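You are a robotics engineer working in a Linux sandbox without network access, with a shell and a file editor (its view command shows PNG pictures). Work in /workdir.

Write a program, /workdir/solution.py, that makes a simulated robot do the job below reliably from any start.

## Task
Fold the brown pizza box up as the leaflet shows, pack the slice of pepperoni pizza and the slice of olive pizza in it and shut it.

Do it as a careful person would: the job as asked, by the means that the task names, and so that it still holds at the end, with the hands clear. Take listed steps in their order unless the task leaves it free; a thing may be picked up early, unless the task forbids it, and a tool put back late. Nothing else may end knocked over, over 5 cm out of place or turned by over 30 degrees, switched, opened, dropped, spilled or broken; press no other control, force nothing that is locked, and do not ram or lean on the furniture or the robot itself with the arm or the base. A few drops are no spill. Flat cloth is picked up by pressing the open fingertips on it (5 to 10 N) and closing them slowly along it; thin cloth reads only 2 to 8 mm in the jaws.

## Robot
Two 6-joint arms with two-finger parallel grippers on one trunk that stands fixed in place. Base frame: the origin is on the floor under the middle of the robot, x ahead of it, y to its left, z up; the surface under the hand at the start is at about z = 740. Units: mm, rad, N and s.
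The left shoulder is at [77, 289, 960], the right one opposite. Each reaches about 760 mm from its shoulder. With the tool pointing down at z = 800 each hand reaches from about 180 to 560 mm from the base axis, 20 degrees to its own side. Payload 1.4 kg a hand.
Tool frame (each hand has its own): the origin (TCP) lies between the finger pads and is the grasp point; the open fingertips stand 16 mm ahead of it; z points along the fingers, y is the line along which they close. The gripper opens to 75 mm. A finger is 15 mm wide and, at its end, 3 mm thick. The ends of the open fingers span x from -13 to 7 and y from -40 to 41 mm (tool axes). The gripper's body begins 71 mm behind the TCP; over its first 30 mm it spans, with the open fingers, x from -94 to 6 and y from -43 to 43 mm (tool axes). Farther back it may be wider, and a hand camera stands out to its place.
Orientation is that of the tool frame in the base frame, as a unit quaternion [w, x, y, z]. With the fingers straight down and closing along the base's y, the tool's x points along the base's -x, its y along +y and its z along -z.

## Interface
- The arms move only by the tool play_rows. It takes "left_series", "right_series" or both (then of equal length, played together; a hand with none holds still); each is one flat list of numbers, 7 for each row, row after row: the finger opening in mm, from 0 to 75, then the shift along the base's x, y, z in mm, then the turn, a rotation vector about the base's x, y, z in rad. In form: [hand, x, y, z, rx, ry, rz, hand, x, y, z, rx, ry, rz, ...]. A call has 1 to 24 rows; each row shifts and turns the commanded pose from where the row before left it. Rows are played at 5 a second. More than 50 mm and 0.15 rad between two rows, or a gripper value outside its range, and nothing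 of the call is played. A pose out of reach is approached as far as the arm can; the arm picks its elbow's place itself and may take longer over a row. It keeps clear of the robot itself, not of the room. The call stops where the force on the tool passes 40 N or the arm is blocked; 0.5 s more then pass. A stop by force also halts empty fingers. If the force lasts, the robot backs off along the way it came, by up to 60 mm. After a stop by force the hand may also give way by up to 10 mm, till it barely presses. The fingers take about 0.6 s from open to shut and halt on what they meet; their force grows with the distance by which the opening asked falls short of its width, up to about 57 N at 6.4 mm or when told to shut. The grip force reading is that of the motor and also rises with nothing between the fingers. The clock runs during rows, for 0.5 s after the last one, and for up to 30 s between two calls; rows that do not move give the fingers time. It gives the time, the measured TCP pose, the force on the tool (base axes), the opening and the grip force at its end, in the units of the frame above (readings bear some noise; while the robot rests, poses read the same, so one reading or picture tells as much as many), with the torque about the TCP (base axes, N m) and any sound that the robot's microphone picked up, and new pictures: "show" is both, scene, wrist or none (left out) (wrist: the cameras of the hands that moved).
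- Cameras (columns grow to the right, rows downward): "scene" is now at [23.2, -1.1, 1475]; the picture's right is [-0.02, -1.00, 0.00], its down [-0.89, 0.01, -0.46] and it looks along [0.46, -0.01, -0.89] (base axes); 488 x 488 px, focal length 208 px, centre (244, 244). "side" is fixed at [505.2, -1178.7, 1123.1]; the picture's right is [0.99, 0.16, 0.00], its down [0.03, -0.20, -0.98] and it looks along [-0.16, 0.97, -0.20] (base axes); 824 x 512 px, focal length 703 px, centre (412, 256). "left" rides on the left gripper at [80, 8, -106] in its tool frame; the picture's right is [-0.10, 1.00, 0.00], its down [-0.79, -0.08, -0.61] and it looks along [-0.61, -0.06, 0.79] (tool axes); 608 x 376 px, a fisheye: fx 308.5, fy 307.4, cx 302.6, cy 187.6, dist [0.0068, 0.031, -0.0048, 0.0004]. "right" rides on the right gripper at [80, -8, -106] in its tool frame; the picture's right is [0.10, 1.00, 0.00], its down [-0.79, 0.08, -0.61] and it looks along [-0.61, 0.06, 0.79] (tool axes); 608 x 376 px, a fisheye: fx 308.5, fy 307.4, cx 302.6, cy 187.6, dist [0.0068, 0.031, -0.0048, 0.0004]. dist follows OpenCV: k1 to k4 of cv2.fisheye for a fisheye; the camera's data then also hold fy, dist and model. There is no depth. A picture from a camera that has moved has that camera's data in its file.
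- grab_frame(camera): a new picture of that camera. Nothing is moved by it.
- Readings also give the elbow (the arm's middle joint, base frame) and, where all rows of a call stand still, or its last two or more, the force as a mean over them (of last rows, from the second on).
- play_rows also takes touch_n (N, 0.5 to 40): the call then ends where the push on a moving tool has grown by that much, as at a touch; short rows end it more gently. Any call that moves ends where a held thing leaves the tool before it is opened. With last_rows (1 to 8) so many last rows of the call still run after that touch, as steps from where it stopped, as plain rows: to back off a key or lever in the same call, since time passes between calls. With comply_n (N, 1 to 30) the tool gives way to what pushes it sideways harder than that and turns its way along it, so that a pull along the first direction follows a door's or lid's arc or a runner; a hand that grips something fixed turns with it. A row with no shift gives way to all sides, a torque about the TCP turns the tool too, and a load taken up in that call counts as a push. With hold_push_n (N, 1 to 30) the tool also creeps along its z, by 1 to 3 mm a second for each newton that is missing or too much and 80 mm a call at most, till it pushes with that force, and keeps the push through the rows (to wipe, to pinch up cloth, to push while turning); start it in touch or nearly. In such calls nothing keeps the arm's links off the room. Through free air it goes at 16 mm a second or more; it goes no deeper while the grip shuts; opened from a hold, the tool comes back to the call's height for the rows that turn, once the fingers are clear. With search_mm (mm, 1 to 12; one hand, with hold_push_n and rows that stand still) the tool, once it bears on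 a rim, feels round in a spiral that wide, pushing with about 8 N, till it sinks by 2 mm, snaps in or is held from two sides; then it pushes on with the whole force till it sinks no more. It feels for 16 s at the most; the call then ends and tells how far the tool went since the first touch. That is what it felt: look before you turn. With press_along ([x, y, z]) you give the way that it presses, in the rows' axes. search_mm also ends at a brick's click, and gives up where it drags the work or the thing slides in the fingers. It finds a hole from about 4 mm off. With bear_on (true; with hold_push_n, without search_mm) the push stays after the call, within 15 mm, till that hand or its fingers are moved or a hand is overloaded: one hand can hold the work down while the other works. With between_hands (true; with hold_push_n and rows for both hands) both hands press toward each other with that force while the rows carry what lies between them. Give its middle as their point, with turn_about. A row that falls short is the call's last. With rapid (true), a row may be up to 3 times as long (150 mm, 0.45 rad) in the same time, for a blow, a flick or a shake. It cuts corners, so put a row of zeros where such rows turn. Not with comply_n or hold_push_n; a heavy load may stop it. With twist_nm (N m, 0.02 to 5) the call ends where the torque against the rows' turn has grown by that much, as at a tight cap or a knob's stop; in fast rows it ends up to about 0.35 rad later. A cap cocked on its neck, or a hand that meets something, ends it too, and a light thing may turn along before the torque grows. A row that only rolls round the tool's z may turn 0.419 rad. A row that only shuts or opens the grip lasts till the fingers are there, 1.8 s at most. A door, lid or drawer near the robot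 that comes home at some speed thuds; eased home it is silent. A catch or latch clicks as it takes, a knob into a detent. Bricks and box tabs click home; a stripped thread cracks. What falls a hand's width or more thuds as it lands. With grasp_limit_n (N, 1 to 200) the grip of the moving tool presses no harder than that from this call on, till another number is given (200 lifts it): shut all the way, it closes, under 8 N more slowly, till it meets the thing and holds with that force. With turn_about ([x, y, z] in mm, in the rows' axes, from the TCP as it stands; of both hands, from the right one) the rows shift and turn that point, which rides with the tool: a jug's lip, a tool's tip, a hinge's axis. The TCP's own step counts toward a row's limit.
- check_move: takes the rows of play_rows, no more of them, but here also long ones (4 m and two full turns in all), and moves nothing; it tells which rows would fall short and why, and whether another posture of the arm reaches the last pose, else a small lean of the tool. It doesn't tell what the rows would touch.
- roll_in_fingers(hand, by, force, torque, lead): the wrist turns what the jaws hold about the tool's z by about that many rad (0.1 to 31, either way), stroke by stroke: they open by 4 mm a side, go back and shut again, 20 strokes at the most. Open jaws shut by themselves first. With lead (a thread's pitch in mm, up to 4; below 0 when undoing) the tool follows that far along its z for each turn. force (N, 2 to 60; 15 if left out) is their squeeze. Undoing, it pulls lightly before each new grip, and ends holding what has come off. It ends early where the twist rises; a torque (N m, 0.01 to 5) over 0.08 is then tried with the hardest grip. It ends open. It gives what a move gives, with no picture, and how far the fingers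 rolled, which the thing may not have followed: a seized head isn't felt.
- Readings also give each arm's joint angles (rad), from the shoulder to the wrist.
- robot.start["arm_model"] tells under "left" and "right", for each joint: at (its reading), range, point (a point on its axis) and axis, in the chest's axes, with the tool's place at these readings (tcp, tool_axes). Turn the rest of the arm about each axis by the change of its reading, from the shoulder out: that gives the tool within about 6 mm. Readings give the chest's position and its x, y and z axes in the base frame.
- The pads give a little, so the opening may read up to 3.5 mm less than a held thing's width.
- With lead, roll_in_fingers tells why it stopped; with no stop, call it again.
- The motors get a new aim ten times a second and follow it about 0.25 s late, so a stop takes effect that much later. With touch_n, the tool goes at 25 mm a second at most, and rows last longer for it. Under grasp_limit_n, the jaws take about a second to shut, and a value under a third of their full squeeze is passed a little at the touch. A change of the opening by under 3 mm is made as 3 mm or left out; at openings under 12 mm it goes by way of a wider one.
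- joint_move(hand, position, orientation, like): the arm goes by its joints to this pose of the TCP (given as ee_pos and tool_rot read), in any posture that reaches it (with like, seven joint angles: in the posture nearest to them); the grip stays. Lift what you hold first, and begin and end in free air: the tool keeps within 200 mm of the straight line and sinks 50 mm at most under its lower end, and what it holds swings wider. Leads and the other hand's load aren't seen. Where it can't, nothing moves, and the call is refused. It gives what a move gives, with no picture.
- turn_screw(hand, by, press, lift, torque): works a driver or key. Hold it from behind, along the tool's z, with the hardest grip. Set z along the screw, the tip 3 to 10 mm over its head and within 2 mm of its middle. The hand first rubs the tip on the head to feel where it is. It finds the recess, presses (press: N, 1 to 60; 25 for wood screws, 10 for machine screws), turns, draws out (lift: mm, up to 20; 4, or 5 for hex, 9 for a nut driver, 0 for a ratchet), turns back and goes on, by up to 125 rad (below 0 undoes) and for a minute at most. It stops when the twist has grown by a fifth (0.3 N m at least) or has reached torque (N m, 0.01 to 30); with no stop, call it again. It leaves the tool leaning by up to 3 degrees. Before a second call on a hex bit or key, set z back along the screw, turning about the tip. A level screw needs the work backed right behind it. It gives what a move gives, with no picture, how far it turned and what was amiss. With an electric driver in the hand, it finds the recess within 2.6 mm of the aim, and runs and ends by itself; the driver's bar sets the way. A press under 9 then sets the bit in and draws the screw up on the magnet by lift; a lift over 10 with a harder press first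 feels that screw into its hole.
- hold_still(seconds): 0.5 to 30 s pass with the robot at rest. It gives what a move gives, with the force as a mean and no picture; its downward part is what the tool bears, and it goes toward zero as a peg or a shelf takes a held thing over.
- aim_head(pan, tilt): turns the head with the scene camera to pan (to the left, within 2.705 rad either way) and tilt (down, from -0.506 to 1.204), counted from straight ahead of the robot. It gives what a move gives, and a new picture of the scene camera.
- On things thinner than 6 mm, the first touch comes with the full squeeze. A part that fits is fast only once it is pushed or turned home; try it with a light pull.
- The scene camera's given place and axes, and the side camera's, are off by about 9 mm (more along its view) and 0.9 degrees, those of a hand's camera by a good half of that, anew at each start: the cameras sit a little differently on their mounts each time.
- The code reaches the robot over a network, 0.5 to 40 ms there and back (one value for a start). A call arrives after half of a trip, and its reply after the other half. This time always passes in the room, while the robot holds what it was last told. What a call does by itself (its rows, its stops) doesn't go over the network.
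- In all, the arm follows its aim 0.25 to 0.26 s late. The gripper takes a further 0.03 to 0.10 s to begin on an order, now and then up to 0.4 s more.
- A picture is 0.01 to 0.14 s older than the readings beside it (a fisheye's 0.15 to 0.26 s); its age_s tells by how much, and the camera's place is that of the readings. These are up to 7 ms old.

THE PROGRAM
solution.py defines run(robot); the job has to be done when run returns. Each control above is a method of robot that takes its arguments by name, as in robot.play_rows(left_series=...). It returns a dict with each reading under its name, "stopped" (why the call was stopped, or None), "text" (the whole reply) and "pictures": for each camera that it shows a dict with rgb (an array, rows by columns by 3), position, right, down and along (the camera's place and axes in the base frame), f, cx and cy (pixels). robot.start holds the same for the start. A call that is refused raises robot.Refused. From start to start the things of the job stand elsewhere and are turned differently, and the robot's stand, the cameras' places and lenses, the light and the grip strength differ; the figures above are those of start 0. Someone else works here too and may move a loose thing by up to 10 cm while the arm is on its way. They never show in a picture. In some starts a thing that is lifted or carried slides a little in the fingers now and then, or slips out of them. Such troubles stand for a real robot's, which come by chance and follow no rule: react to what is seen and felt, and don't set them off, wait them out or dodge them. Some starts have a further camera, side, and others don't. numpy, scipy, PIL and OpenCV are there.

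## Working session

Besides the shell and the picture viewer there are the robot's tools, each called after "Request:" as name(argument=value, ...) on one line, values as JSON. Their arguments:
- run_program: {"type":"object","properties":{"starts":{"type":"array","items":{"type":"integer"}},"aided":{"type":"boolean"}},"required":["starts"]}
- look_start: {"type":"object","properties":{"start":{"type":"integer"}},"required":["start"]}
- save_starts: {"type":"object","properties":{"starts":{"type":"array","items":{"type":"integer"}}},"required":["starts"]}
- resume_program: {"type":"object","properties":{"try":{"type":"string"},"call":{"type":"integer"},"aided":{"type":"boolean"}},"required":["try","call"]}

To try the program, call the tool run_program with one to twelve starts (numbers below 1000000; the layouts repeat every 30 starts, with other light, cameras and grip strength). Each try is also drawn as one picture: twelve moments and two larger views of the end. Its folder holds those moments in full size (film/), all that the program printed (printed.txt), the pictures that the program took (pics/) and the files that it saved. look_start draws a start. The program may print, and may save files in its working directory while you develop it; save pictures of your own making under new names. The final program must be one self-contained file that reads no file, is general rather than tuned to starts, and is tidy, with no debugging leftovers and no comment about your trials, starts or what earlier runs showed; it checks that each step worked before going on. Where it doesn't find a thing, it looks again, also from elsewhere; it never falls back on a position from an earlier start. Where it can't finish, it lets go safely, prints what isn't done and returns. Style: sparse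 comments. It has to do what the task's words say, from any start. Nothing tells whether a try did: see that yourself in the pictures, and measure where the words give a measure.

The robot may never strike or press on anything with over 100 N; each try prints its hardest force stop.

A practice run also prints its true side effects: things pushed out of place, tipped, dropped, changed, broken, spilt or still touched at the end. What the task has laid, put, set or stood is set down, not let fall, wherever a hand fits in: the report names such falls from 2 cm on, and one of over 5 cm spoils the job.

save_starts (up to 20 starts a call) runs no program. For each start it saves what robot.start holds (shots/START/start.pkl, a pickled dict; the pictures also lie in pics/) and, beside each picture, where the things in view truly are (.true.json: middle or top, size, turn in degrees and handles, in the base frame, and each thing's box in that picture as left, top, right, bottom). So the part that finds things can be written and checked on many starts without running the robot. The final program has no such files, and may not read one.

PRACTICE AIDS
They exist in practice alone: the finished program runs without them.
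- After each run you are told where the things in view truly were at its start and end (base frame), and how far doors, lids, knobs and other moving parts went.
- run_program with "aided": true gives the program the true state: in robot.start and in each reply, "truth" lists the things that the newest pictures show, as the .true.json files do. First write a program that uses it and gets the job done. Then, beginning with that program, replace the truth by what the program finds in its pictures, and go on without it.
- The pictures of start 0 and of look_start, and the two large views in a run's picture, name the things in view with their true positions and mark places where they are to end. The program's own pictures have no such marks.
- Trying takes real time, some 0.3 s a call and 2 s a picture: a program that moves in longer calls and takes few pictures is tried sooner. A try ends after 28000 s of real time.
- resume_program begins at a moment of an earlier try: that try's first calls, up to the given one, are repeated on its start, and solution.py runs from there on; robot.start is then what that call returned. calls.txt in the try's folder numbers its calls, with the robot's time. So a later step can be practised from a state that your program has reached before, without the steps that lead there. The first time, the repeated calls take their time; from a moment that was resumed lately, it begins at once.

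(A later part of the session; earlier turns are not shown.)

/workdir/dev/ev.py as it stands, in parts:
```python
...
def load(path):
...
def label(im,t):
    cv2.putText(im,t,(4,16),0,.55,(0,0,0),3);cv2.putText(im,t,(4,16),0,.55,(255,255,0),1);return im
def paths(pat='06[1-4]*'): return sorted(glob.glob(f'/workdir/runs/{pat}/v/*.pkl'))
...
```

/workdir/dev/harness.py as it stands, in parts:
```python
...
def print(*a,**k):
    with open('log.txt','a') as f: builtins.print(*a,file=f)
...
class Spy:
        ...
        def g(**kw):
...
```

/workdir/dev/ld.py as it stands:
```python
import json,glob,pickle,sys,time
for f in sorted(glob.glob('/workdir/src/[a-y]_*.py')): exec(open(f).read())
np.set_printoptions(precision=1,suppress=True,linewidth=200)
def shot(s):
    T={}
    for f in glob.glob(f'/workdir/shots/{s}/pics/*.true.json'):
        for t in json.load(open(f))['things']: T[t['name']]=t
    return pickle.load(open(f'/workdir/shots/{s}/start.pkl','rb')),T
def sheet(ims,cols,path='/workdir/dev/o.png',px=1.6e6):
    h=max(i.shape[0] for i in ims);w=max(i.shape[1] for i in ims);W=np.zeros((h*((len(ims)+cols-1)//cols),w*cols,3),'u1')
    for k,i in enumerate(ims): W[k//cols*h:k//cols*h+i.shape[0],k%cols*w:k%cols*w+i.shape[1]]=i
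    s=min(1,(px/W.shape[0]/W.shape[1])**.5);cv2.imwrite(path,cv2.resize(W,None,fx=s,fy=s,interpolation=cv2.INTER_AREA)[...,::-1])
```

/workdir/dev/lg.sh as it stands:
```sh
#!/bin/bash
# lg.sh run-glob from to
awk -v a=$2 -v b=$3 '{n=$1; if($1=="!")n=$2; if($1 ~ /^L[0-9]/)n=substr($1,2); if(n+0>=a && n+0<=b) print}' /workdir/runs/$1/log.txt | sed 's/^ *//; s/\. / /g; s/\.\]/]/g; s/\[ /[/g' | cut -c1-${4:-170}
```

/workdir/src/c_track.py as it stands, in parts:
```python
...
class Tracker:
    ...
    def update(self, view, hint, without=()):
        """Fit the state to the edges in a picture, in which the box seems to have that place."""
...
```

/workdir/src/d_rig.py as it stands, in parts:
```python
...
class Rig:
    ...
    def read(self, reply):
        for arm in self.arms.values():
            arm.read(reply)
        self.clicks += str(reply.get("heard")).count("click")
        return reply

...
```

```bash
cd /workdir && awk '/^STEP 14/{f=1} /^STEP 15/{f=0} f' runs/067_start6/log.txt | grep -v 'park:\|inspect:\|find_slices:\|spot_slices:\|let_go\|  L[0-9]' | awk '!(/^  S/ && p==$1$2){print} {p=$1$2}' | sed 's/^ *//; s/\. / /g; s/\.\]/]/g; s/\[ /[/g; s/ |  .*//' | cut -c1-130
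```

```text
STEP 14 call 647 1561s cpu126 pack the slices
S651 pepperoni [439.8 -181.8  -95.2] 0.89 [3.4 -3.4 -0.3]
S651 olive [425.5 -73.1  86.4] 0.85 [0.4 -0.7 -0.7]
plan [415.3 177.2  -0.5] r:Servergri[0 40  0],ber[-6 36  2],cos-4.0 1s
653 serve:2203 r[-33 -252 64] lag[6.7 2.2 6.1] w69.9 g0.1 F[-0 1 -1]
S655 olive [438.9 -72.3  86.7] 0.68 [13.8  0.1 -0.4]
656 serve:2210 r[21 -251 45] lag[0.5 1.8 -0.8] w69.9 g0.1 F[-2 -1 0]
657 serve:2210 r[23 -249 44] lag[-1.5 0 0.4] w69.9 g0.0 F[-2 -1 1]
658 serve:2212 r[22 -250 18] lag[-0.7 0.7 -1.6] w64.0 g0.2 F[-0 1 2]
659 serve:2212 r[21 -250 17] lag[0.1 0.9 -1 ] w64.0 g0.1 F[-1 -0 4]
660 serve:2212 r[23 -249 17] lag[-1.9 -0.3 -1.2] w64.0 g0.6 F[-3 -2 3]
661 serve:2212 r[23 -248 17] lag[-1.6 -0.8 -1.2] w64.0 g0.6 F[-1 -1 4]
662 clench:1124 r[24 -249 17] lag[-2.4 0.3 -0.9] w35.4 g2.8 F[-1 -1 3]
663 clench:1124 r[24 -249 17] lag[-2.4 0.3 -0.9] w35.4 g3.1 F[-1 -0 3]
! 664 stopped in row 7 (right hand): the held thing left the tool; the commanded pose is now the measured one
664 serve:2218 r[22 -248 77] lag[-0.5 -1 11.7] w15.7 g0.0 F[-0 1 -1]
! 666 FAILED stopped in row 7 (right hand): the held thing left pack:2198 serve:2218 play:1077
S675 olive [420.9 -69.4  85.1] 0.83 [-1.3  1.1 -2.1]
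plan [415  175.8  -0.2] r:Servergri[0 40 -4],ber[-6 36  2],cos-3.0 1s
677 serve:2203 r[-38 -249 64] lag[5.6 3.2 5.4] w69.9 g0.1 F[0 1 -1]
S679 olive [435.7 -71.3  86.5] 0.69 [13.6 -0.9 -0.6]
680 serve:2210 r[12 -249 38] lag[5.1 1.8 6.9] w69.9 g0.1 F[-1 -2 0]
681 serve:2210 r[17 -247 42] lag[-0.6 -0.5 1 ] w69.9 g0.1 F[-1 -0 -1]
682 serve:2212 r[17 -246 20] lag[0.8 -0.5 -2.4] w64.0 g0.1 F[-2 -1 4]
683 serve:2212 r[20 -245 20] lag[-2.7 -2.2 -3 ] w64.0 g0.1 F[-1 0 4]
684 serve:2212 r[21 -244 20] lag[-2.9 -2 -2.7] w64.0 g0.0 F[0 1 4]
685 serve:2212 r[21 -244 20] lag[-2.9 -1.8 -2.7] w64.0 g0.0 F[-1 1 4]
686 clench:1124 r[21 -251 17] lag[-2.7 4.8 0.1] w30.0 g16.5 F[-1 -0 4]
687 clench:1124 r[21 -251 17] lag[-2.7 4.8 0.1] w30.2 g6.6 F[0 1 4]
688 serve:2218 r[20 -251 88] lag[-2.3 4.3 1.7] w30.2 g6.4 F[1 -0 -1]
689 serve:2219 r[-10 31 81] lag[3.1 1.9 12.5] w30.2 g7.4 F[-2 -2 -1]
690 serve:2220 r[-10 31 80] lag[4 1.2 12.7] w30.2 g7.2 F[-1 -2 -0]
692 lay:2231 r[-16 27 47] lag[6.6 7.3 19.9] w30.2 g6.6 F[-1 -0 0]
693 lay:2231 r[-10 34 60] lag[-0.7 -0.8 3.9] w30.2 g6.8 F[0 -1 -1]
694 lay:2231 r[-9 35 69] lag[-1.4 -1.7 -5.3] w30.2 g6.6 F[2 3 -1]
695 lay:2231 r[-11 34 66] lag[1 0 1] w30.2 g6.4 F[-0 1 0]
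696 lay:2234 r[-10 34 10] lag[0.7 -0.5 -2.2] w30.2 g7.1 F[0 -1 2]
697 lay:2234 r[-10 35 9] lag[0.4 -0.9 -1.5] w30.2 g6.5 F[-1 -2 1]
698 lay:2234 r[-10 35 10] lag[0.3 -1.1 -1.7] w30.2 g6.4 F[-1 -0 1]
699 lay:2234 r[-10 35 10] lag[0.3 -1.1 -1.7] w30.2 g7.0 F[-0 -0 2]
700 lay:2237 r[-9 36 10] lag[-0.3 -2.2 -2.2] w42.4 g0.0 F[-2 -2 3]
701 serve:2225 r[-11 32 89] lag[0.8 2.2 1.5] w42.4 g0.0 F[0 0 -1]
S704 pepperoni [408.4 216.9  14.8] 0.45 [-29  395.3 109.6]
S704 olive [418.9  208.7 -105.5] 0.38 [24.4   6.2 134.4]
S708 olive [439.3 -178.5  -95.4] 0.61 [ 44.8 -381   144.5]
S713 olive [395.7 200.3 120 ] 0.83 [1.1 -2.2 -0.1]
plan [415  174.7  -1 ] r:Servergri[180  30   0],ber[ 6 -36   5],cos-3.0 1s
716 serve:2203 r[11 -357 75] lag[3.9 0.3 1.8] w69.9 g0.1 F[-0 -0 1]
S718 pepperoni [446.8 -179.4  -95 ] 0.90 [9.4 -1  -0.1]
719 serve:2210 r[45 -355 40] lag[2.9 1.1 3.2] w69.9 g0.0 F[-2 -1 -0]
720 serve:2210 r[50 -353 43] lag[-2.7 -1.2 -1.2] w69.9 g0.0 F[0 0 -1]
721 serve:2210 r[48 -354 42] lag[0.6 -0.2 -0 ] w69.9 g0.1 F[2 -1 -1]
722 serve:2212 r[50 -353 17] lag[-1.8 -1.2 -1.2] w64.0 g0.1 F[-0 1 -0]
723 serve:2212 r[50 -353 16] lag[-1.4 -1.1 -0.5] w64.0 g0.0 F[-0 1 5]
724 serve:2212 r[50 -353 16] lag[-1.4 -1.1 -0.5] w64.0 g0.0 F[0 1 6]
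725 serve:2212 r[50 -353 16] lag[-1.1 -0.5 -0.4] w64.0 g0.0 F[-0 1 5]
726 clench:1124 r[49 -354 16] lag[-0.5 0.8 0 ] w51.6 g2.1 F[0 0 4]
727 clench:1124 r[49 -354 16] lag[-0.5 0.8 0 ] w51.6 g2.7 F[0 0 3]
! 728 stopped in row 7 (right hand): the held thing left the tool; the commanded pose is now the measured one
728 serve:2218 r[45 -356 84] lag[3.2 1.9 4.3] w19.4 g0.1 F[-0 1 1]
! 730 FAILED stopped in row 7 (right hand): the held thing left pack:2198 serve:2218 play:1077
S739 pepperoni [443.5 -182.7  -95.7] 0.91 [1.1 -1.3 -0.9]
plan [416.2 174.2  -0.3] r:Servergri[180  30   4],ber[ 6 -30   5],cos-3.0 1s
741 serve:2203 r[2 -360 70] lag[9.1 3.8 4.6] w69.7 g0.1 F[1 1 -0]
S743 pepperoni [451  -182.4  -94.7] 0.89 [8.6 -1   0.1]
744 serve:2210 r[44 -359 44] lag[3.3 2.1 1 ] w69.7 g0.0 F[-1 0 -0]
745 serve:2210 r[51 -356 48] lag[-4 -1.4 -3.1] w69.7 g0.0 F[-1 -1 0]
746 serve:2210 r[41 -359 40] lag[7.6 2.7 5.2] w69.7 g0.1 F[-0 0 1]
747 serve:2210 r[46 -359 44] lag[0.7 1.5 1 ] w69.7 g0.0 F[-2 -0 0]
748 serve:2212 r[47 -358 18] lag[0 1.2 -1.5] w63.7 g0.0 F[-1 0 1]
749 serve:2212 r[47 -358 18] lag[-0.3 0.6 -1.7] w63.7 g0.5 F[-0 -0 1]
750 serve:2212 r[47 -358 18] lag[-0.2 1 -1 ] w63.7 g0.7 F[-2 -1 5]
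751 serve:2212 r[48 -358 18] lag[-0.9 1.2 -1 ] w63.7 g0.1 F[-3 -0 10]
752 clench:1124 r[50 -360 17] lag[-2.5 3 -0.4] w48.3 g5.1 F[-1 -1 5]
753 clench:1124 r[50 -360 17] lag[-2.5 3 -0.4] w48.3 g5.1 F[-1 -1 4]
754 serve:2218 r[49 -358 90] lag[-1.5 0.9 -0.4] w48.3 g4.8 F[1 0 -2]
755 serve:2219 r[13 -28 81] lag[4.5 1.4 11.2] w48.3 g4.4 F[-1 -2 -1]
756 serve:2220 r[11 -29 81] lag[6.1 2.7 11.4] w48.3 g5.7 F[-3 -3 -1]
758 lay:2231 r[9 -29 54] lag[5.9 3.6 12.1] w48.3 g5.3 F[-1 0 1]
759 lay:2231 r[12 -25 63] lag[-0.8 0.5 -0.2] w48.3 g5.2 F[0 1 -2]
760 lay:2234 r[12 -24 9] lag[2.7 -0.9 -1.3] w48.3 g4.5 F[-1 -1 2]
761 lay:2234 r[14 -23 9] lag[1.1 -2 -1.1] w48.3 g4.5 F[-0 -0 2]
762 lay:2234 r[14 -22 9] lag[1.1 -2.3 -1.6] w48.3 g4.7 F[-1 1 4]
763 lay:2234 r[14 -22 9] lag[1.2 -2.1 -1.1] w48.3 g5.3 F[-2 -0 4]
! 764 right hand out of reach, approached as far as the arm can row 1 (row 1: the arm can't take that pose from this posture; shor
764 lay:2237 r[14 -20 11] lag[1.1 -4.4 -3.2] w60.2 g0.1 F[-0 1 1]
! 766 FAILED an arm fell short pack:2198 serve:2223 lay:2237 play:1077
S777 pepperoni [220.9 -114.7  136.9] 0.38 [-190.7 -249.2 -161.3]
S782 pepperoni [414.5 130.5 -62.6] 0.89 [2.8 -4  -0.7]
783 run:2511 l[-16 24 163] lag[0.5 4.6 -2.3] w75.1 g0.0 F[-2 1 -1]
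```

```bash
cd /workdir && cat > /tmp/r.py <<'E'
exec(open('/workdir/dev/ev.py').read())
print([p[-8:-4] for p in paths('067_start0') if 640<int(p[-8:-4])<760])
print([p[-8:-4] for p in paths('067_start6') if 640<int(p[-8:-4])<790])
ims=[]
for i in ('67:0:647','67:0:659','67:0:675','67:0:697','67:5:596','67:5:619'):
    job,v,rec=load(i);ims.append(label(v.rgb.copy(),i))
sheet(ims,3)
E
rm -f dev/o.png; python3 /tmp/r.py; ls runs/067_start0/film
```

```text
['0643', '0644', '0647', '0659', '0669', '0671', '0672', '0675', '0697', '0702', '0707', '0712', '0716', '0720', '0725', '0731', '0737', '0742', '0746', '0751', '0757']
['0646', '0651', '0652', '0655', '0670', '0675', '0676', '0679', '0691', '0702', '0704', '0708', '0713', '0714', '0718', '0734', '0739', '0740', '0743', '0757', '0772', '0777', '0782', '0784', '0789']
00_0s.png
01_89s.png
02_244s.png
03_509s.png
04_962s.png
05_1226s.png
06_1427s.png
07_1733s.png
08_2263s.png
09_2790s.png
10_3259s.png
11_3462s.png
```

View /workdir/dev/o.png

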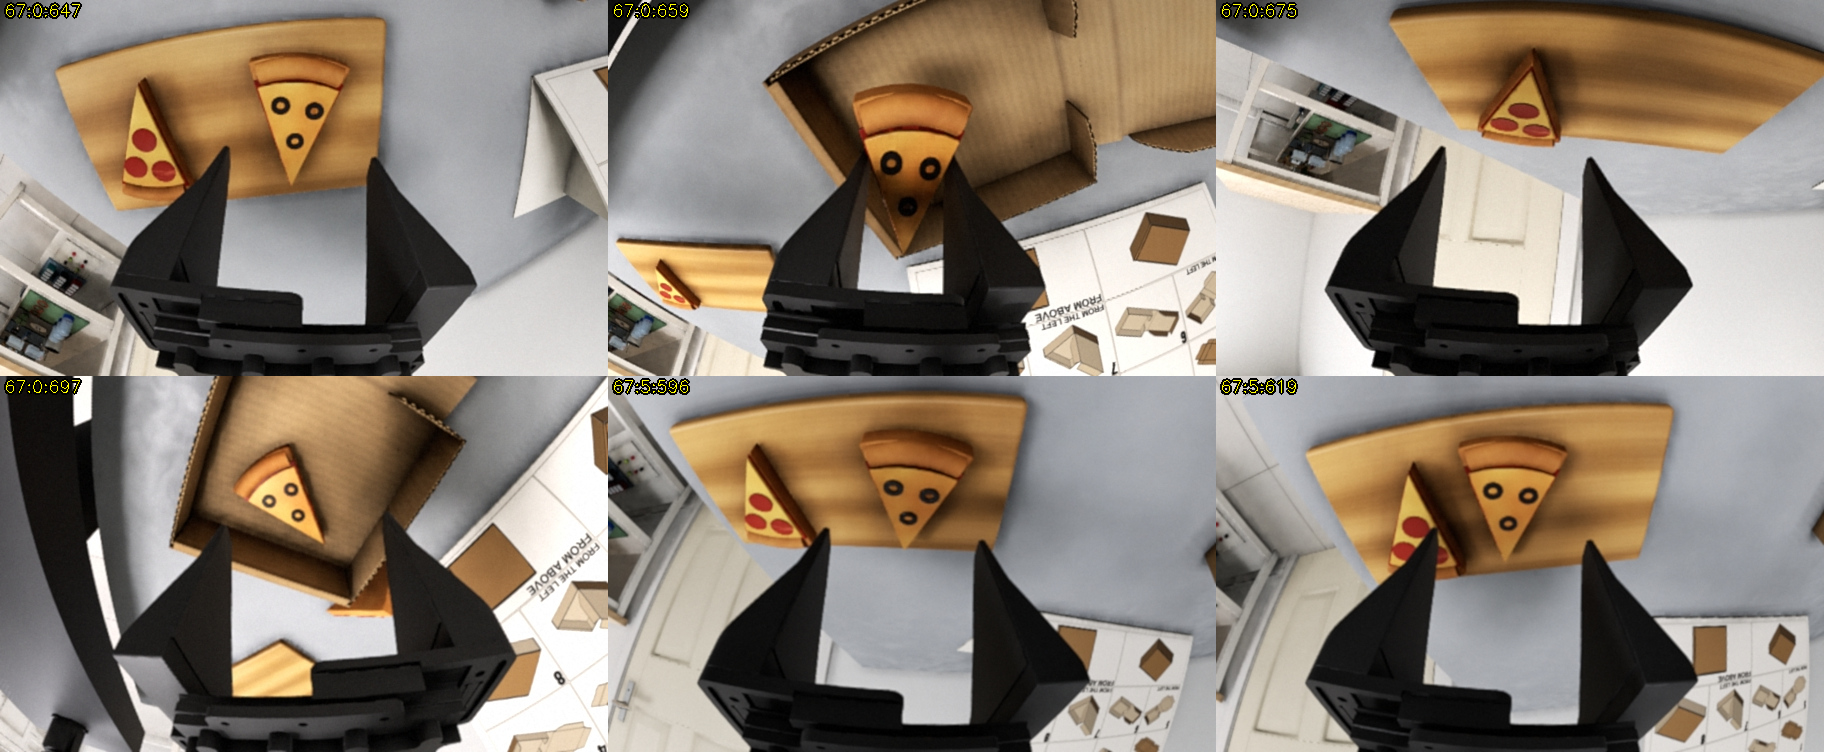

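```bash
cd /workdir && awk '/^STEP 14/{f=1} /^STEP 15/{f=0} f' runs/067_start16/log.txt | grep -v 'park:\|inspect:\|find_slices:\|spot_slices:\|let_go\|  L[0-9]' | awk '!(/^  S/ && p==$1$2){print} {p=$1$2}' | sed 's/^ *//; s/\. / /g; s/\.\]/]/g; s/\[ /[/g; s/ |  .*//' | cut -c1-110 | head -75 | grep -v 'lay:'; for r in runs/06[4-7]*; do grep -A1 'clench' $r/log.txt | grep -B1 'serve:' | sed 's/ |.*//; s/^ *//; s/r\[.*\] w/w/; s/l\[.*\] w/w/; s/:[0-9]*//' | grep -v '^--' | paste - - | sed "s/^/$(basename $r) /"; done
```

```text
STEP 14 call 587 1422s cpu122 pack the slices
S591 pepperoni [637.7 -62.2  34.6] 0.88 [-4.6  4.9 -0.7]
S591 olive [563.8 -141.3 -143.4] 0.84 [-4.3  2.5 -0.7]
plan [418.1 149.7   1.4] r:Servergri[180  30   4],ber[-36   6   6],cos-3.0 1s
593 serve:2203 r[111 -287 80] lag[14.4 5.5 -4.2] w70.0 g0.0 F[-1 -1 -0]
594 serve:2203 r[125 -284 73] lag[0.5 2.5 3 ] w70.0 g0.1 F[1 0 1]
S596 olive [569.5 -151.2 -144.7] 0.85 [1.5 -7.4 -2 ]
597 serve:2210 r[148 -316 41] lag[1.4 3.1 3.2] w70.0 g0.1 F[-3 -1 0]
598 serve:2210 r[152 -314 45] lag[-2.3 -1.7 -0.4] w70.0 g0.1 F[-2 -1 -1]
599 serve:2210 r[150 -314 44] lag[-0.3 -0.6 -0.4] w70.0 g0.1 F[2 2 -0]
600 serve:2212 r[148 -315 17] lag[1.1 1.6 -0.4] w64.1 g0.4 F[-1 -0 2]
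601 serve:2212 r[149 -314 17] lag[0.9 1 -0.5] w64.1 g0.1 F[-1 -1 2]
602 serve:2212 r[149 -314 17] lag[1 0.9 -0.5] w64.1 g0.3 F[-2 -1 1]
603 serve:2212 r[148 -315 17] lag[1.6 1.1 0.1] w64.1 g0.3 F[-1 -1 2]
604 clench:1124 r[149 -314 16] lag[0.5 0.6 0.4] w48.1 g2.9 F[-2 -1 2]
605 clench:1124 r[149 -314 16] lag[0.5 0.6 0.4] w48.1 g2.9 F[-2 -1 2]
606 serve:2218 r[149 -312 85] lag[0.6 -1.1 4.1] w48.1 g3.1 F[-0 -0 -2]
607 serve:2219 r[2 -24 82] lag[-32.5 38.8 8 ] w48.1 g2.8 F[2 2 -0]
608 serve:2219 r[-34 14 84] lag[2.8 1.2 6 ] w48.1 g2.7 F[1 1 -1]
609 serve:2220 r[-34 14 85] lag[3.1 0.6 4.8] w48.1 g2.8 F[1 1 -1]
620 serve:2225 r[-33 17 96] lag[1.6 -2.2 -6.9] w59.9 g0.1 F[-0 0 -1]
S623 pepperoni [402.6 173.1 -27.6] 0.47 [-239.7  240.1  -63 ]
S623 olive [403.1 172.1 -28.3] 0.49 [22.9 23.2 -1.7]
S627 olive [639.9 -64.5  34.6] 0.61 [259.7 -213.4   61.3]
S632 olive [383.1 147.8 -27.7] 0.85 [2.9 -1.1 -1 ]
634 rake:2257 r[237 -304 87] lag[15 111.1 -14.9] w23.9 g0.0 F[-4 -0 0]
635 rake:2257 r[246 -193 54] lag[6.7 0.4 17.5] w23.9 g0.0 F[-4 -1 0]
S637 pepperoni [650.8 -60.2  34.4] 0.73 [8.5  6.9 -1 ]
638 rake:2261 r[263 -190 19] lag[-2.8 -1.1 -1.9] w23.9 g0.0 F[-0 -0 1]
639 rake:2261 r[268 -188 25] lag[-8 -2.9 -9.6] w23.9 g0.0 F[1 1 -0]
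640 rake:2261 r[259 -191 21] lag[0.4 0.5 -6.5] w23.9 g0.0 F[-1 -0 -1]
641 rake:2261 r[259 -192 18] lag[1.4 0.9 -1 ] w23.9 g0.1 F[-2 -0 2]
642 rake:2265 r[220 -246 88] lag[-6.5 -4.3 -12.1] w23.9 g0.1 F[1 -0 0]
S646 pepperoni [607.3 -97.8  29.9] 0.90 [-0.7  0  -0.5]
carry l ('side', 1) [419.2 150.2   1.8] [436.8  88.4  33 ]
649 pinch:1903 l[92 36 70] lag[1.6 1.4 3.7] w45.0 g0.0 F[-3 0 0]
650 pinch:1907 l[94 36 71] lag[-0.4 1.8 2.9] w45.0 g0.0 F[-3 1 0]
652 pinch:1910 l[88 33 65] lag[-1.2 1.7 -0.5] w45.0 g0.0 F[3 -1 0]
653 pinch:1912 l[89 33 14] lag[-1.7 2.4 0.5] w45.0 g0.1 F[-1 -0 0]
654 pinch:1912 l[85 34 10] lag[1.6 1.1 1.9] w45.0 g0.0 F[2 -1 -1]
655 pinch:1912 l[88 33 15] lag[-1.3 1.8 -2.7] w45.0 g0.1 F[1 0 -1]
656 pinch:1912 l[88 33 14] lag[-2.2 2.1 -2.3] w45.0 g0.0 F[3 -1 -0]
657 clench:1124 l[87 33 15] lag[-0.9 1.7 -0.9] w2.7 g10.8 F[2 -1 -0]
658 pinch:1916 l[87 33 15] lag[-0.8 1.9 -0.9] w2.3 g29.6 F[2 -1 0]
659 carry:1893 l[71 11 16] lag[-0.2 0.1 0.5] w2.3 g29.7 F[-2 1 -0]
660 carry:1899 l[87 33 81] lag[-0.1 1.6 -3 ] w44.8 g0.1 F[0 -0 -1]
plan [432.7  90.4  32 ] l:Servergri[0 50 -8],ber[12 -36   5],cos4.0 3s
662 serve:2203 l[43 -203 66] lag[2.5 -4.2 2.5] w69.8 g0.1 F[-0 -0 1]
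S664 pepperoni [622.5 -128.6  -85.2] 0.53 [ 14.4  -30.7 -115.5]
S670 pepperoni [605.9 -95.2  29.9] 0.87 [-2.1  2.7 -0.4]
plan [432.7  90.4  32 ] l:Servergri[0 0 0],ber[-6 30  2],cos-10.0 1s
673 serve:2203 l[39 130 97] lag[-39.8 -48 -23.9] w69.8 g0.1 F[-1 0 1]
674 serve:2203 l[-3 81 73] lag[1.9 0.8 -0.4] w69.8 g0.0 F[-0 0 0]
S676 olive [425.4 202  -27.1] 0.33 [27.3 134.7 -30.5]
S682 olive [605.2 -96.3  30.5] 0.56 [207.1 -163.6   27.1]
S687 olive [400.6  65.3   3 ] 0.79 [2.5 -2.1 -0.4]
plan [432.7  90.4  32 ] l:Servergri[0 50 -8],ber[12 -36   5],cos4.0 1s
689 serve:2203 l[44 -201 61] lag[1.6 -3.5 5.2] w69.8 g0.1 F[-0 -0 1]
S691 pepperoni [625  -133.5  -87.9] 0.53 [ 17   -35.7 -118.3]
S697 pepperoni [605.8 -95.7  29.9] 0.87 [-2.2  2.2 -0.5]
plan [432.7  90.4  32 ] l:Servergri[0 50 -8],ber[12 -36   5],cos4.0 1s
700 serve:2203 l[127 -107 86] lag[-79.2 -95.9 -18.1] w69.8 g0.0 F[-1 3 -0]
701 serve:2203 l[41 -201 62] lag[6.8 -2.4 6.3] w69.8 g0.0 F[-1 2 0]
S703 pepperoni [625  -123.4  -86.9] 0.52 [ 16.9  -25.5 -117.2]
S709 pepperoni [605.8 -95.8  29.7] 0.87 [-2.2  2.1 -0.7]
plan [432.7  90.4  32 ] l:Servergri[0 50 -8],ber[12 -36   5],cos4.0 1s
066_start2 651 clench w47.8 g3.7 F[-2. -1. 0.]	652 serve w47.8 g2.7 F[-0. 1. -0.]
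066_start2 700 clench w37.0 g3.8 F[-1. -1. 1.]	701 serve w37.0 g4.0 F[ 1. 1. -2.]
066_start2 735 clench w36.2 g3.4 F[-0. -0. 1.]	736 serve w36.2 g3.9 F[ 0. -0. -2.]
066_start2 769 clench w34.8 g6.8 F[1. 1. 0.]	770 serve w34.8 g7.1 F[ 0. -1. -1.]
066_start2 804 clench w36.7 g4.8 F[-1. -0. 2.]	805 serve w36.7 g4.5 F[-0. -1. -1.]
066_start2 843 clench w45.1 g4.0 F[-0. -0. 2.]	844 serve w45.1 g3.9 F[-0. -1. -1.]
066_start26 565 clench w39.1 g4.3 F[-0. 0. 1.]	566 serve w39.1 g4.8 F[-0. 0. -1.]
066_start26 593 clench w48.6 g4.5 F[ 1. 0. -0.]	594 serve w48.6 g4.2 F[ 0. -0. -2.]
066_start8 613 clench w36.4 g3.3 F[0. 0. 4.]	614 serve w36.6 g3.3 F[-0. -0. -1.]
066_start8 652 clench w48.3 g3.0 F[ 0. -0. 1.]	653 serve w48.3 g2.0 F[-1. 0. -1.]
067_start0 655 clench w38.0 g8.6 F[-1. -1. 1.]	656 serve w38.0 g8.1 F[ 1. 0. -1.]
067_start0 682 clench w54.7 g2.7 F[-1. -0. 3.]	683 serve w51.3 g5.4 F[-0. 1. -1.]
067_start16 605 clench w48.1 g2.9 F[-2. -1. 2.]	606 serve w48.1 g3.1 F[-0. -0. -2.]
067_start27 540 clench w41.2 g2.6 F[-3. -1. 0.]	541 serve w41.2 g3.1 F[-0. -1. -2.]
067_start27 581 clench w45.8 g3.6 F[-0. -0. 0.]	582 serve w45.8 g3.4 F[ 0. 0. -0.]
067_start3 804 clench w37.4 g6.7 F[ 0. -0. 4.]	805 serve w37.4 g7.4 F[ 1. -0. -1.]
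067_start3 828 clench w52.0 g4.4 F[-0. -0. 2.]	829 serve w52.0 g3.8 F[ 1. 1. -2.]
067_start4 695 clench w39.1 g4.7 F[-1. -1. 1.]	696 serve w39.1 g4.2 F[ 0. -0. -1.]
067_start4 737 clench w48.1 g3.9 F[-1. 1. 1.]	738 serve w48.1 g3.4 F[-1. -0. -2.]
067_start5 605 clench w1.2 g3.9 F[-3. -1. 15.]	! 605 FAILED the fingers missed the slice pack serve:2215
067_start5 628 clench w45.9 g2.7 F[-2. -1. 4.]	629 serve w45.6 g2.9 F[ 0. -0. -2.]
067_start5 659 clench w48.9 g2.2 F[-2. 0. 5.]	660 serve w48.9 g2.6 F[-0. -0. -2.]
067_start6 687 clench w30.2 g6.6 F[0. 1. 4.]	688 serve w30.2 g6.4 F[ 1. -0. -1.]
067_start6 753 clench w48.3 g5.1 F[-1. -1. 4.]	754 serve w48.3 g4.8 F[ 1. 0. -2.]
```

```bash
cd /workdir && grep -A1 '^STEP 7' runs/067_start1/log.txt | cut -c1-200; dev/lg.sh 067_start1 286 352 175 | grep -v 'clench\|inspect'
```

```text
STEP 7 call 270 695s cpu64 roll the front wall over
  plan [416.3 243.9   8.2] r:Rolleroff-42.0,fli0.0,pit36.0,cos6.0 l:SideHolderalo55.0,fli180.0,lea15.0,cos1.0 1s
L286 l ok0.71 e[-2.4 -0.5  0.1] 
287 pinch:1910 l[-96 55 69] lag[0.1 -0.2 -2.1] w45.4 g0.0 F[-1 0 0] |  422 235 742 7.0 0
288 pinch:1912 l[-94 55 10] lag[2.6 -0.5 -2 ] w45.4 g0.0 F[-0 -1 1] |  422 235 742 7.0 0
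289 pinch:1912 l[-91 55 8] lag[-0.1 -0 0.1] w45.4 g0.1 F[0 -1 0] |  422 235 742 7.0 0
291 pinch:1916 l[-87 56 8] lag[0.4 -1 -0.1] w2.2 g28.6 F[-1 -0 0] |  421 234 742 7.0 0
L294 r ok0.52 e[-0.4 -0.8  0 ] 
295 roll_front:2040 l[-87 57 29] lag[0 -1.4 -1.1] w2.2 g29.0 F[-0 -0 -1] | s-=84 421 234 754 7.0 6
296 roll_front:2040 l[-85 56 29] lag[-2.2 0.4 -0.7] w2.2 g29.2 F[-2 -0 -0] |  423 235 754 7.0 6
297 roll_front:2040 l[-85 56 29] lag[-2 -0 -0.3] w2.2 g28.7 F[1 -1 -0] |  423 235 753 7.0 6
298 roll_front:2040 l[-85 56 29] lag[-2 -0 -0.3] w2.2 g28.8 F[-1 1 -0] |  423 235 753 7.0 6
299 roll_front:2041 r[-51 -218 47] lag[6.6 3.2 9.6] w0.0 g42.3 F[1 1 -1] |  423 235 753 7.0 6
301 roll_front:2045 r[-42 -209 9] lag[0.2 1 0.7] w0.0 g41.6 F[-1 -1 1] |  422 235 753 7.0 6
302 roll_front:2045 r[-40 -207 11] lag[-2.2 -0.3 -1.1] w0.0 g42.7 F[-1 -1 2] |  422 235 753 7.0 6
303 roll_front:2045 r[-40 -207 11] lag[-1.3 -0.9 -0.5] w0.0 g42.2 F[-1 -1 1] |  422 235 753 7.0 6
304 roll_front:2045 r[-41 -207 10] lag[-0.2 -0.5 0.5] w0.0 g42.0 F[-1 -0 1] |  422 235 753 7.0 6
305 roll_front:2045 r[-40 -202 9] lag[-2.5 -1.7 -2 ] w0.0 g42.1 F[-1 -1 1] |  422 235 753 7.0 6
306 roll_front:2045 r[-44 -204 5] lag[1.3 0.2 1.1] w0.0 g42.4 F[1 -1 0] |  422 235 753 7.0 6
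307 roll_front:2045 r[-44 -204 5] lag[1.4 0.3 1.5] w0.0 g42.3 F[0 -0 1] |  422 235 753 7.0 6
308 roll_front:2045 r[-44 -205 4] lag[1.8 1.1 2.2] w0.0 g42.3 F[1 0 1] |  422 235 753 7.0 6
309 roll_front:2047 r[-43 -192 9] lag[1.3 0.3 -0.9] w0.0 g41.9 F[-1 -2 2] |  422 235 753 7.0 6
310 roll_front:2052 l[-96 59 7] lag[8.9 -1.3 0 ] w2.4 g28.6 F[-1 1 24] r[-44 -89 98] lag[1.6 1.9 -5.7] w0.0 g42.2 F[-2 -2 2] | front=84 top=8 inner=7 s-=90 415 238 741 8.0 0
311 roll_front:2052 r[-43 -82 97] lag[1.3 -5.2 -4.8] w0.0 g42.5 F[-2 -3 2] | front=89 415 238 741 8.0 0
312 roll_front:2057 r[-38 -83 96] lag[1 -5.3 -4 ] w0.0 g41.9 F[-2 -3 1] |  415 238 741 8.0 0
L313 r ok0.73 e[-1.8  2.1  0.6] front=89-1 
314 roll_front:2063 l[-90 53 6] lag[10 -0.6 0.3] w2.4 g28.6 F[-1 3 27] r[-41 -76 67] lag[-0.7 -4.1 -8.8] w47.6 g0.9 F[-4 -6 6] | front=91 top=38 inner=14 fe+=97 fe-=104 415 23
315 roll_front:2066 l[-88 55 7] lag[8.4 -1.9 -0.5] w2.4 g28.6 F[-1 1 18] r[-41 -78 64] lag[-0.7 0.3 -7.3] w44.7 g0.1 F[-3 -4 11] | fe-=108 415 238 741 8.0 0
316 roll_front:2068 l[-79 67 69] lag[-0.3 2.2 0.7] w35.4 g0.0 F[-1 0 -1] | fe-=111 416 239 741 8.0 0
317 pinch:1903 l[89 55 67] lag[3.7 0.2 5.8] w45.4 g0.0 F[-1 -1 1] | top=39 416 239 741 8.0 0
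318 pinch:1905 l[88 55 68] lag[5 -0.2 5.3] w45.4 g0.0 F[-2 0 0] |  416 239 741 8.0 0
L319 l ok0.65 e[1.2 1.5 0.1] top=40+20 fe+=98+8 fe-=111-16 BAD
320 pinch:1910 l[89 55 63] lag[1.1 1.7 3.3] w45.4 g0.0 F[-2 0 1] |  416 239 741 8.0 0
321 pinch:1910 l[90 57 63] lag[-0.2 0.5 1.6] w45.4 g0.0 F[1 -0 -1] |  416 239 741 8.0 0
322 pinch:1912 l[89 56 8] lag[-0.2 -0.8 -0.4] w45.4 g0.0 F[1 -0 -0] |  416 239 741 8.0 0
325 pinch:1916 l[85 55 8] lag[1.3 -0.3 0.3] w2.4 g28.8 F[1 0 0] |  417 241 742 8.0 0
326 roll_front:2076 l[83 53 4] lag[2 2.3 1.7] w2.4 g28.2 F[1 1 18] r[-45 -80 52] lag[0.2 3 4.9] w44.9 g2.0 F[-0 -0 6] |  417 241 741 8.0 0
L327 r NO0.14 e[-0.2 -0.1  1 ] top=55+18 s-=80+8 fe-=102-7 BAD
328 roll_front:2079 r[-45 -96 45] lag[3.2 0.7 2.7] w44.9 g2.8 F[0 2 6] | front=72 top=75 s-=82 fe-=86 417 241 741 8.0 0
329 roll_front:2084 r[-47 -66 40] lag[4.7 -15.2 -26.4] w51.9 g4.5 F[-6 -10 11] | front=91 top=78 inner=16 fe+=111 s-=89 fe-=111 417 241 741 7.0 0
! 330 stopped in row 9 (right hand): the held thing left the tool; the commanded pose is now the measured one
330 roll_front:2084 r[-44 -71 30] lag[1.8 -10.1 -16.7] w38.4 g1.9 F[-2 -2 4] | top=67 inner=62 fe+=92 s-=87 fe-=94 417 242 741 7.0 0
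! 333 stopped in row 19 (right hand): the held thing left the tool; the commanded pose is now the measured one
333 roll_front:2084 l[86 54 6] lag[-0.3 0.4 -0.6] w2.4 g29.1 F[-1 1 5] r[-43 -79 25] lag[0.8 -2.7 -10.9] w22.3 g3.1 F[-3 -1 4] | top=86 inner=74 s-=89 fe-=92 417 242 741 7.0 0
336 roll_front:2084 l[84 53 4] lag[0.9 1.5 1.7] w2.4 g28.4 F[1 2 16] r[-44 -77 24] lag[2.4 -4.2 -9.9] w22.3 g3.5 F[-2 -5 4] |  417 242 741 7.0 0
! 337 stopped in row 7 (right hand): the held thing left the tool; the commanded pose is now the measured one
337 roll_front:2090 r[-44 -81 23] lag[1.7 -7.9 -5.8] w16.2 g2.5 F[-2 -1 3] | top=73 inner=96 418 242 741 7.0 0
! 340 stopped in row 12 (right hand): the held thing left the tool; the commanded pose is now the measured one
340 roll_front:2090 l[86 54 6] lag[-0.8 0.8 -0.6] w2.4 g28.4 F[-0 -0 5] r[-43 -84 23] lag[1.2 -5 -5.1] w12.3 g5.6 F[-2 -1 5] | front=89 top=71 inner=103 fe-=90 418 242 741 7.0
343 roll_front:2090 l[84 54 3] lag[1.2 0.8 2.5] w2.4 g28.6 F[-0 1 18] r[-43 -84 23] lag[0.8 -4.3 -5.2] w10.1 g34.3 F[3 5 2] | top=67 inner=112 418 242 741 7.0 0
344 roll_front:2097 r[-42 -86 22] lag[-0.1 -2.8 -4.8] w9.2 g17.9 F[-1 -0 6] | top=71 inner=109 418 242 741 7.0 0
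345 roll_front:2097 r[-42 -85 23] lag[-0.4 -3 -5.9] w9.5 g7.0 F[-1 -0 6] |  418 242 741 7.0 0
346 roll_front:2097 r[-42 -85 23] lag[-0.4 -3 -5.9] w9.5 g7.0 F[-1 -0 6] |  418 242 741 7.0 0
347 roll_front:2097 r[-42 -85 23] lag[-0.4 -3 -5.9] w9.5 g7.3 F[-1 -1 6] |  418 242 741 7.0 0
348 roll_front:2097 r[-42 -86 22] lag[-0.1 -2.7 -4.8] w9.7 g5.7 F[-1 -0 6] |  418 242 741 7.0 0
349 roll_front:2099 r[-77 -89 68] lag[-1.3 -0.2 -0.5] w35.1 g0.1 F[1 2 0] | front=53 top=46 inner=60 s-=79 fe-=84 418 242 741 7.0 0
350 park:1146 r[-264 -686 221] lag[-26.3 -5.6 6.3] w35.1 g0.0 F[2 -1 0] | front=42 top=42 inner=57 s-=73 419 241 741 8.0 0
351 park:1146 r[-295 -691 227] lag[4.1 -0.6 0.4] w35.1 g0.0 F[0 -1 1] |  419 241 741 8.0 0
352 roll_front:2102 l[85 74 65] lag[0.3 -1.8 3.6] w35.3 g0.0 F[-0 -0 -0] | s+=78 419 241 742 8.0 0
```

```bash
cd /workdir && cat > dev/roll.py <<'E'
import sys,re,glob
for f in sorted(glob.glob(f'/workdir/runs/{sys.argv[1]}/log.txt')):
    t=open(f).read()
    if 'STEP 7' not in t: continue
    t=t[t.index('STEP 7'):];t=t[:t.index('STEP 9')] if 'STEP 9' in t else t
    parts=t.split('  plan')[1:];print('==',f.split('/')[-2]);A={'front':0,'top':0,'inner':0};shown=0
    for part in parts:
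        o=[];head=re.sub(r'\.0|cos[-\d.]+|  +','',part.split('\n')[0])
        for l in part.split('\n')[1:]:
            if not l.startswith('    '): continue
            ch={k:int(v) for k,v in re.findall(r'(front|top|inner)=(-?\d+)',l)};A.update(ch)
            side='r' if 'r:Roller' in head or 'r:Latch' in head else 'l'
            m=re.search(side+r'\[([^\]]*)\] lag\[([^\]]*)\] w([\d.]+) g([\d.]+) F\[([^\]]*)\]',l)
            if ch and A['top']>20:
                s=f"{l.split()[0]}:{A['front']}/{A['top']}/{A['inner']}"
                if m: s+=f" z{float(m[1].split()[2]):.0f}w{float(m[3]):.0f}"
                o.append(s)
        if o and shown<2: print(head);print('   ','; '.join(o));shown+=1
E
python3 dev/roll.py '067*'
```

```text
== 067_start0
 [403.3 172.7-6.6] r:Rolleroff-42,fli0,pit15, l:SideHolderalo30,fli180,lea40, 1s
    438:91/39/15 z63w48; 439:91/44/25 z51w46; 440:91/47/25; 441:91/50/25; 451:91/53/25; 453:90/55/25 z46w46; 455:76/68/25 z43w46; 456:91/56/48 z37w52; 459:91/72/48 z27w45; 462:91/79/51 z25w40; 465:91/85/73 z17w24; 469:91/67/112 z17w10; 470:91/71/109 z18w9; 473:91/74/106 z17w9; 475:91/74/104 z76w35
 [405.3 180.2-7.1] l:Latcheralo0, 1s
    491:91/90/89 z47w0
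== 067_start1
 [416.3 243.98.2] r:Rolleroff-42,fli0,pit36, l:SideHolderalo55,fli180,lea15, 1s
    314:91/38/14 z67w48; 317:91/39/14; 323:91/39/12; 324:91/54/12; 328:72/75/12 z45w45; 329:91/78/16 z40w52; 330:91/67/62 z30w38; 333:91/86/74 z25w22; 337:91/73/96 z23w16; 340:89/71/103 z23w12; 343:89/67/112 z23w10; 344:89/71/109 z22w9; 349:53/46/60 z68w35; 350:42/42/57 z221w35; 361:38/45/61; 362:36/48/65; 363:40/48/62
 [386.3 232.717.4] r:Rolleroff-42,fli0,pit29, l:SideHolderalo55,fli180,lea15, 19s
    411:73/51/62 z70w48; 412:73/53/61 z66w44; 426:71/53/61 z67w44; 427:83/49/61 z65w51; 428:43/47/64 z13w22; 429:30/43/59 z15w0; 430:30/43/57 z8w0; 435:37/37/49 z72w35; 436:40/37/49 z227w35
== 067_start16
 [440.3 198.518.6] r:Rolleroff-42,fli0,pit36, l:SideHolderalo55,fli180,lea15, 4s
    369:91/50/13 z54w48; 370:91/59/13 z49w46; 371:91/61/13; 376:91/63/13; 381:91/65/13; 382:89/69/11; 384:89/71/11 z44w45; 386:80/89/11 z38w46; 387:90/96/16 z27w51; 388:90/96/60 z14w26; 389:90/72/109 z15w9; 392:90/75/106 z14w9; 394:90/77/104 z14w10; 395:90/77/102 z67w35
 [437.3 203.719.4] l:Latcheralo0, 1s
    411:90/89/90 z47w0
== 067_start27
 [418.280.1-1.4] r:Rolleroff-42,fli0,pit29, l:SideHolderalo38,fli180,lea15, 5s
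    348:91/50/14 z56w49; 349:91/58/14 z49w46; 350:91/60/14; 354:91/62/14; 359:91/64/14; 362:91/68/12; 364:89/71/12 z45w46; 366:68/88/12 z40w46; 367:91/84/20 z34w52; 368:91/86/48 z22w40; 371:89/97/57 z16w28; 374:90/90/69 z14w25; 375:90/71/110 z13w9; 376:90/73/108 z14w9; 378:90/74/106 z14w9; 380:90/78/103 z13w9; 381:90/78/101 z70w35
 [416.484.7-1.3] l:Latcheralo0, 1s
    397:90/90/89 z49w0
== 067_start3
 [385.2 286.323.8] r:Rolleroff-42,fli0,pit36, l:SideHolderalo38,fli180,lea15, 3s
    378:91/54/14 z53w48; 379:91/59/14 z50w45; 380:91/63/14; 384:91/64/14; 389:91/67/14; 390:90/70/14; 391:90/74/14 z42w45; 393:84/94/12 z34w45; 394:90/98/19 z24w49; 395:90/98/28 z23w45; 398:90/98/59 z14w26; 399:90/72/108 z11w9; 402:90/74/106 z11w9; 404:90/76/105 z11w9; 405:90/76/102 z66w35; 406:90/78/102 z206w35
 [381.2 291.24.2] l:Latcheralo0, 1s
    422:90/90/89 z47w0
== 067_start4
 [428.791.58.8] r:Rolleroff-22,fli0,pit15, l:SideHolderalo30,fli180,lea40, 1s
    485:91/45/13 z57w49; 486:91/53/13 z51w46; 487:91/56/13; 493:91/58/13; 497:91/63/13; 498:91/67/12; 499:89/67/12; 500:89/70/12 z43w46; 502:73/84/10 z40w46; 503:90/84/34 z24w49; 506:90/98/44 z17w34; 509:90/98/60 z14w24; 510:90/70/110 z16w9; 511:90/73/107 z15w9; 513:90/76/104 z14w9; 515:90/78/103 z14w9; 516:90/78/101 z76w35
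 [420.993.17.5] l:Latcheralo-30, 1s
    532:90/90/89 z48w0
== 067_start5
 [404.1 177.2-2. ] r:Rolleroff-42,fli0,pit15, l:SideHolderalo30,fli180,lea40, 1s
    381:91/46/13 z59w49; 382:91/54/13 z52w46; 383:91/57/13; 388:91/58/13; 390:91/63/13; 392:91/65/13 z46w46; 394:74/85/11 z41w46; 395:91/81/26 z33w50; 398:91/96/34 z23w39; 401:91/97/59 z17w24; 402:91/70/110 z17w9; 403:91/74/106 z17w9; 404:91/75/105 z17w9; 407:91/78/102 z16w9; 408:91/78/101 z73w35
 [403.181.1-2.7] l:Latcheralo0, 1s
    424:91/90/89 z49w0; 425:89/90/89 z95w0
== 067_start6
 [423.2 224.735.8] r:Rolleroff-42,fli0,pit36, l:SideHolderalo38,fli180,lea25, 7s
    375:91/42/13 z58w48; 376:91/51/13 z52w46; 377:91/54/13; 381:91/56/13; 386:91/57/13; 389:91/62/13; 393:82/77/13 z42w46; 394:91/89/19 z30w50; 395:91/96/24 z27w46; 398:91/98/32 z25w39; 401:91/98/42 z22w34; 404:91/95/62 z16w25; 405:88/77/88 z16w20; 408:88/70/108 z14w10; 412:88/72/108 z13w9; 417:88/76/103 z67w35; 420:88/78/101
 [418.7 232.436.4] l:Latcheralo0, 1s
    434:90/89/90 z45w0
```

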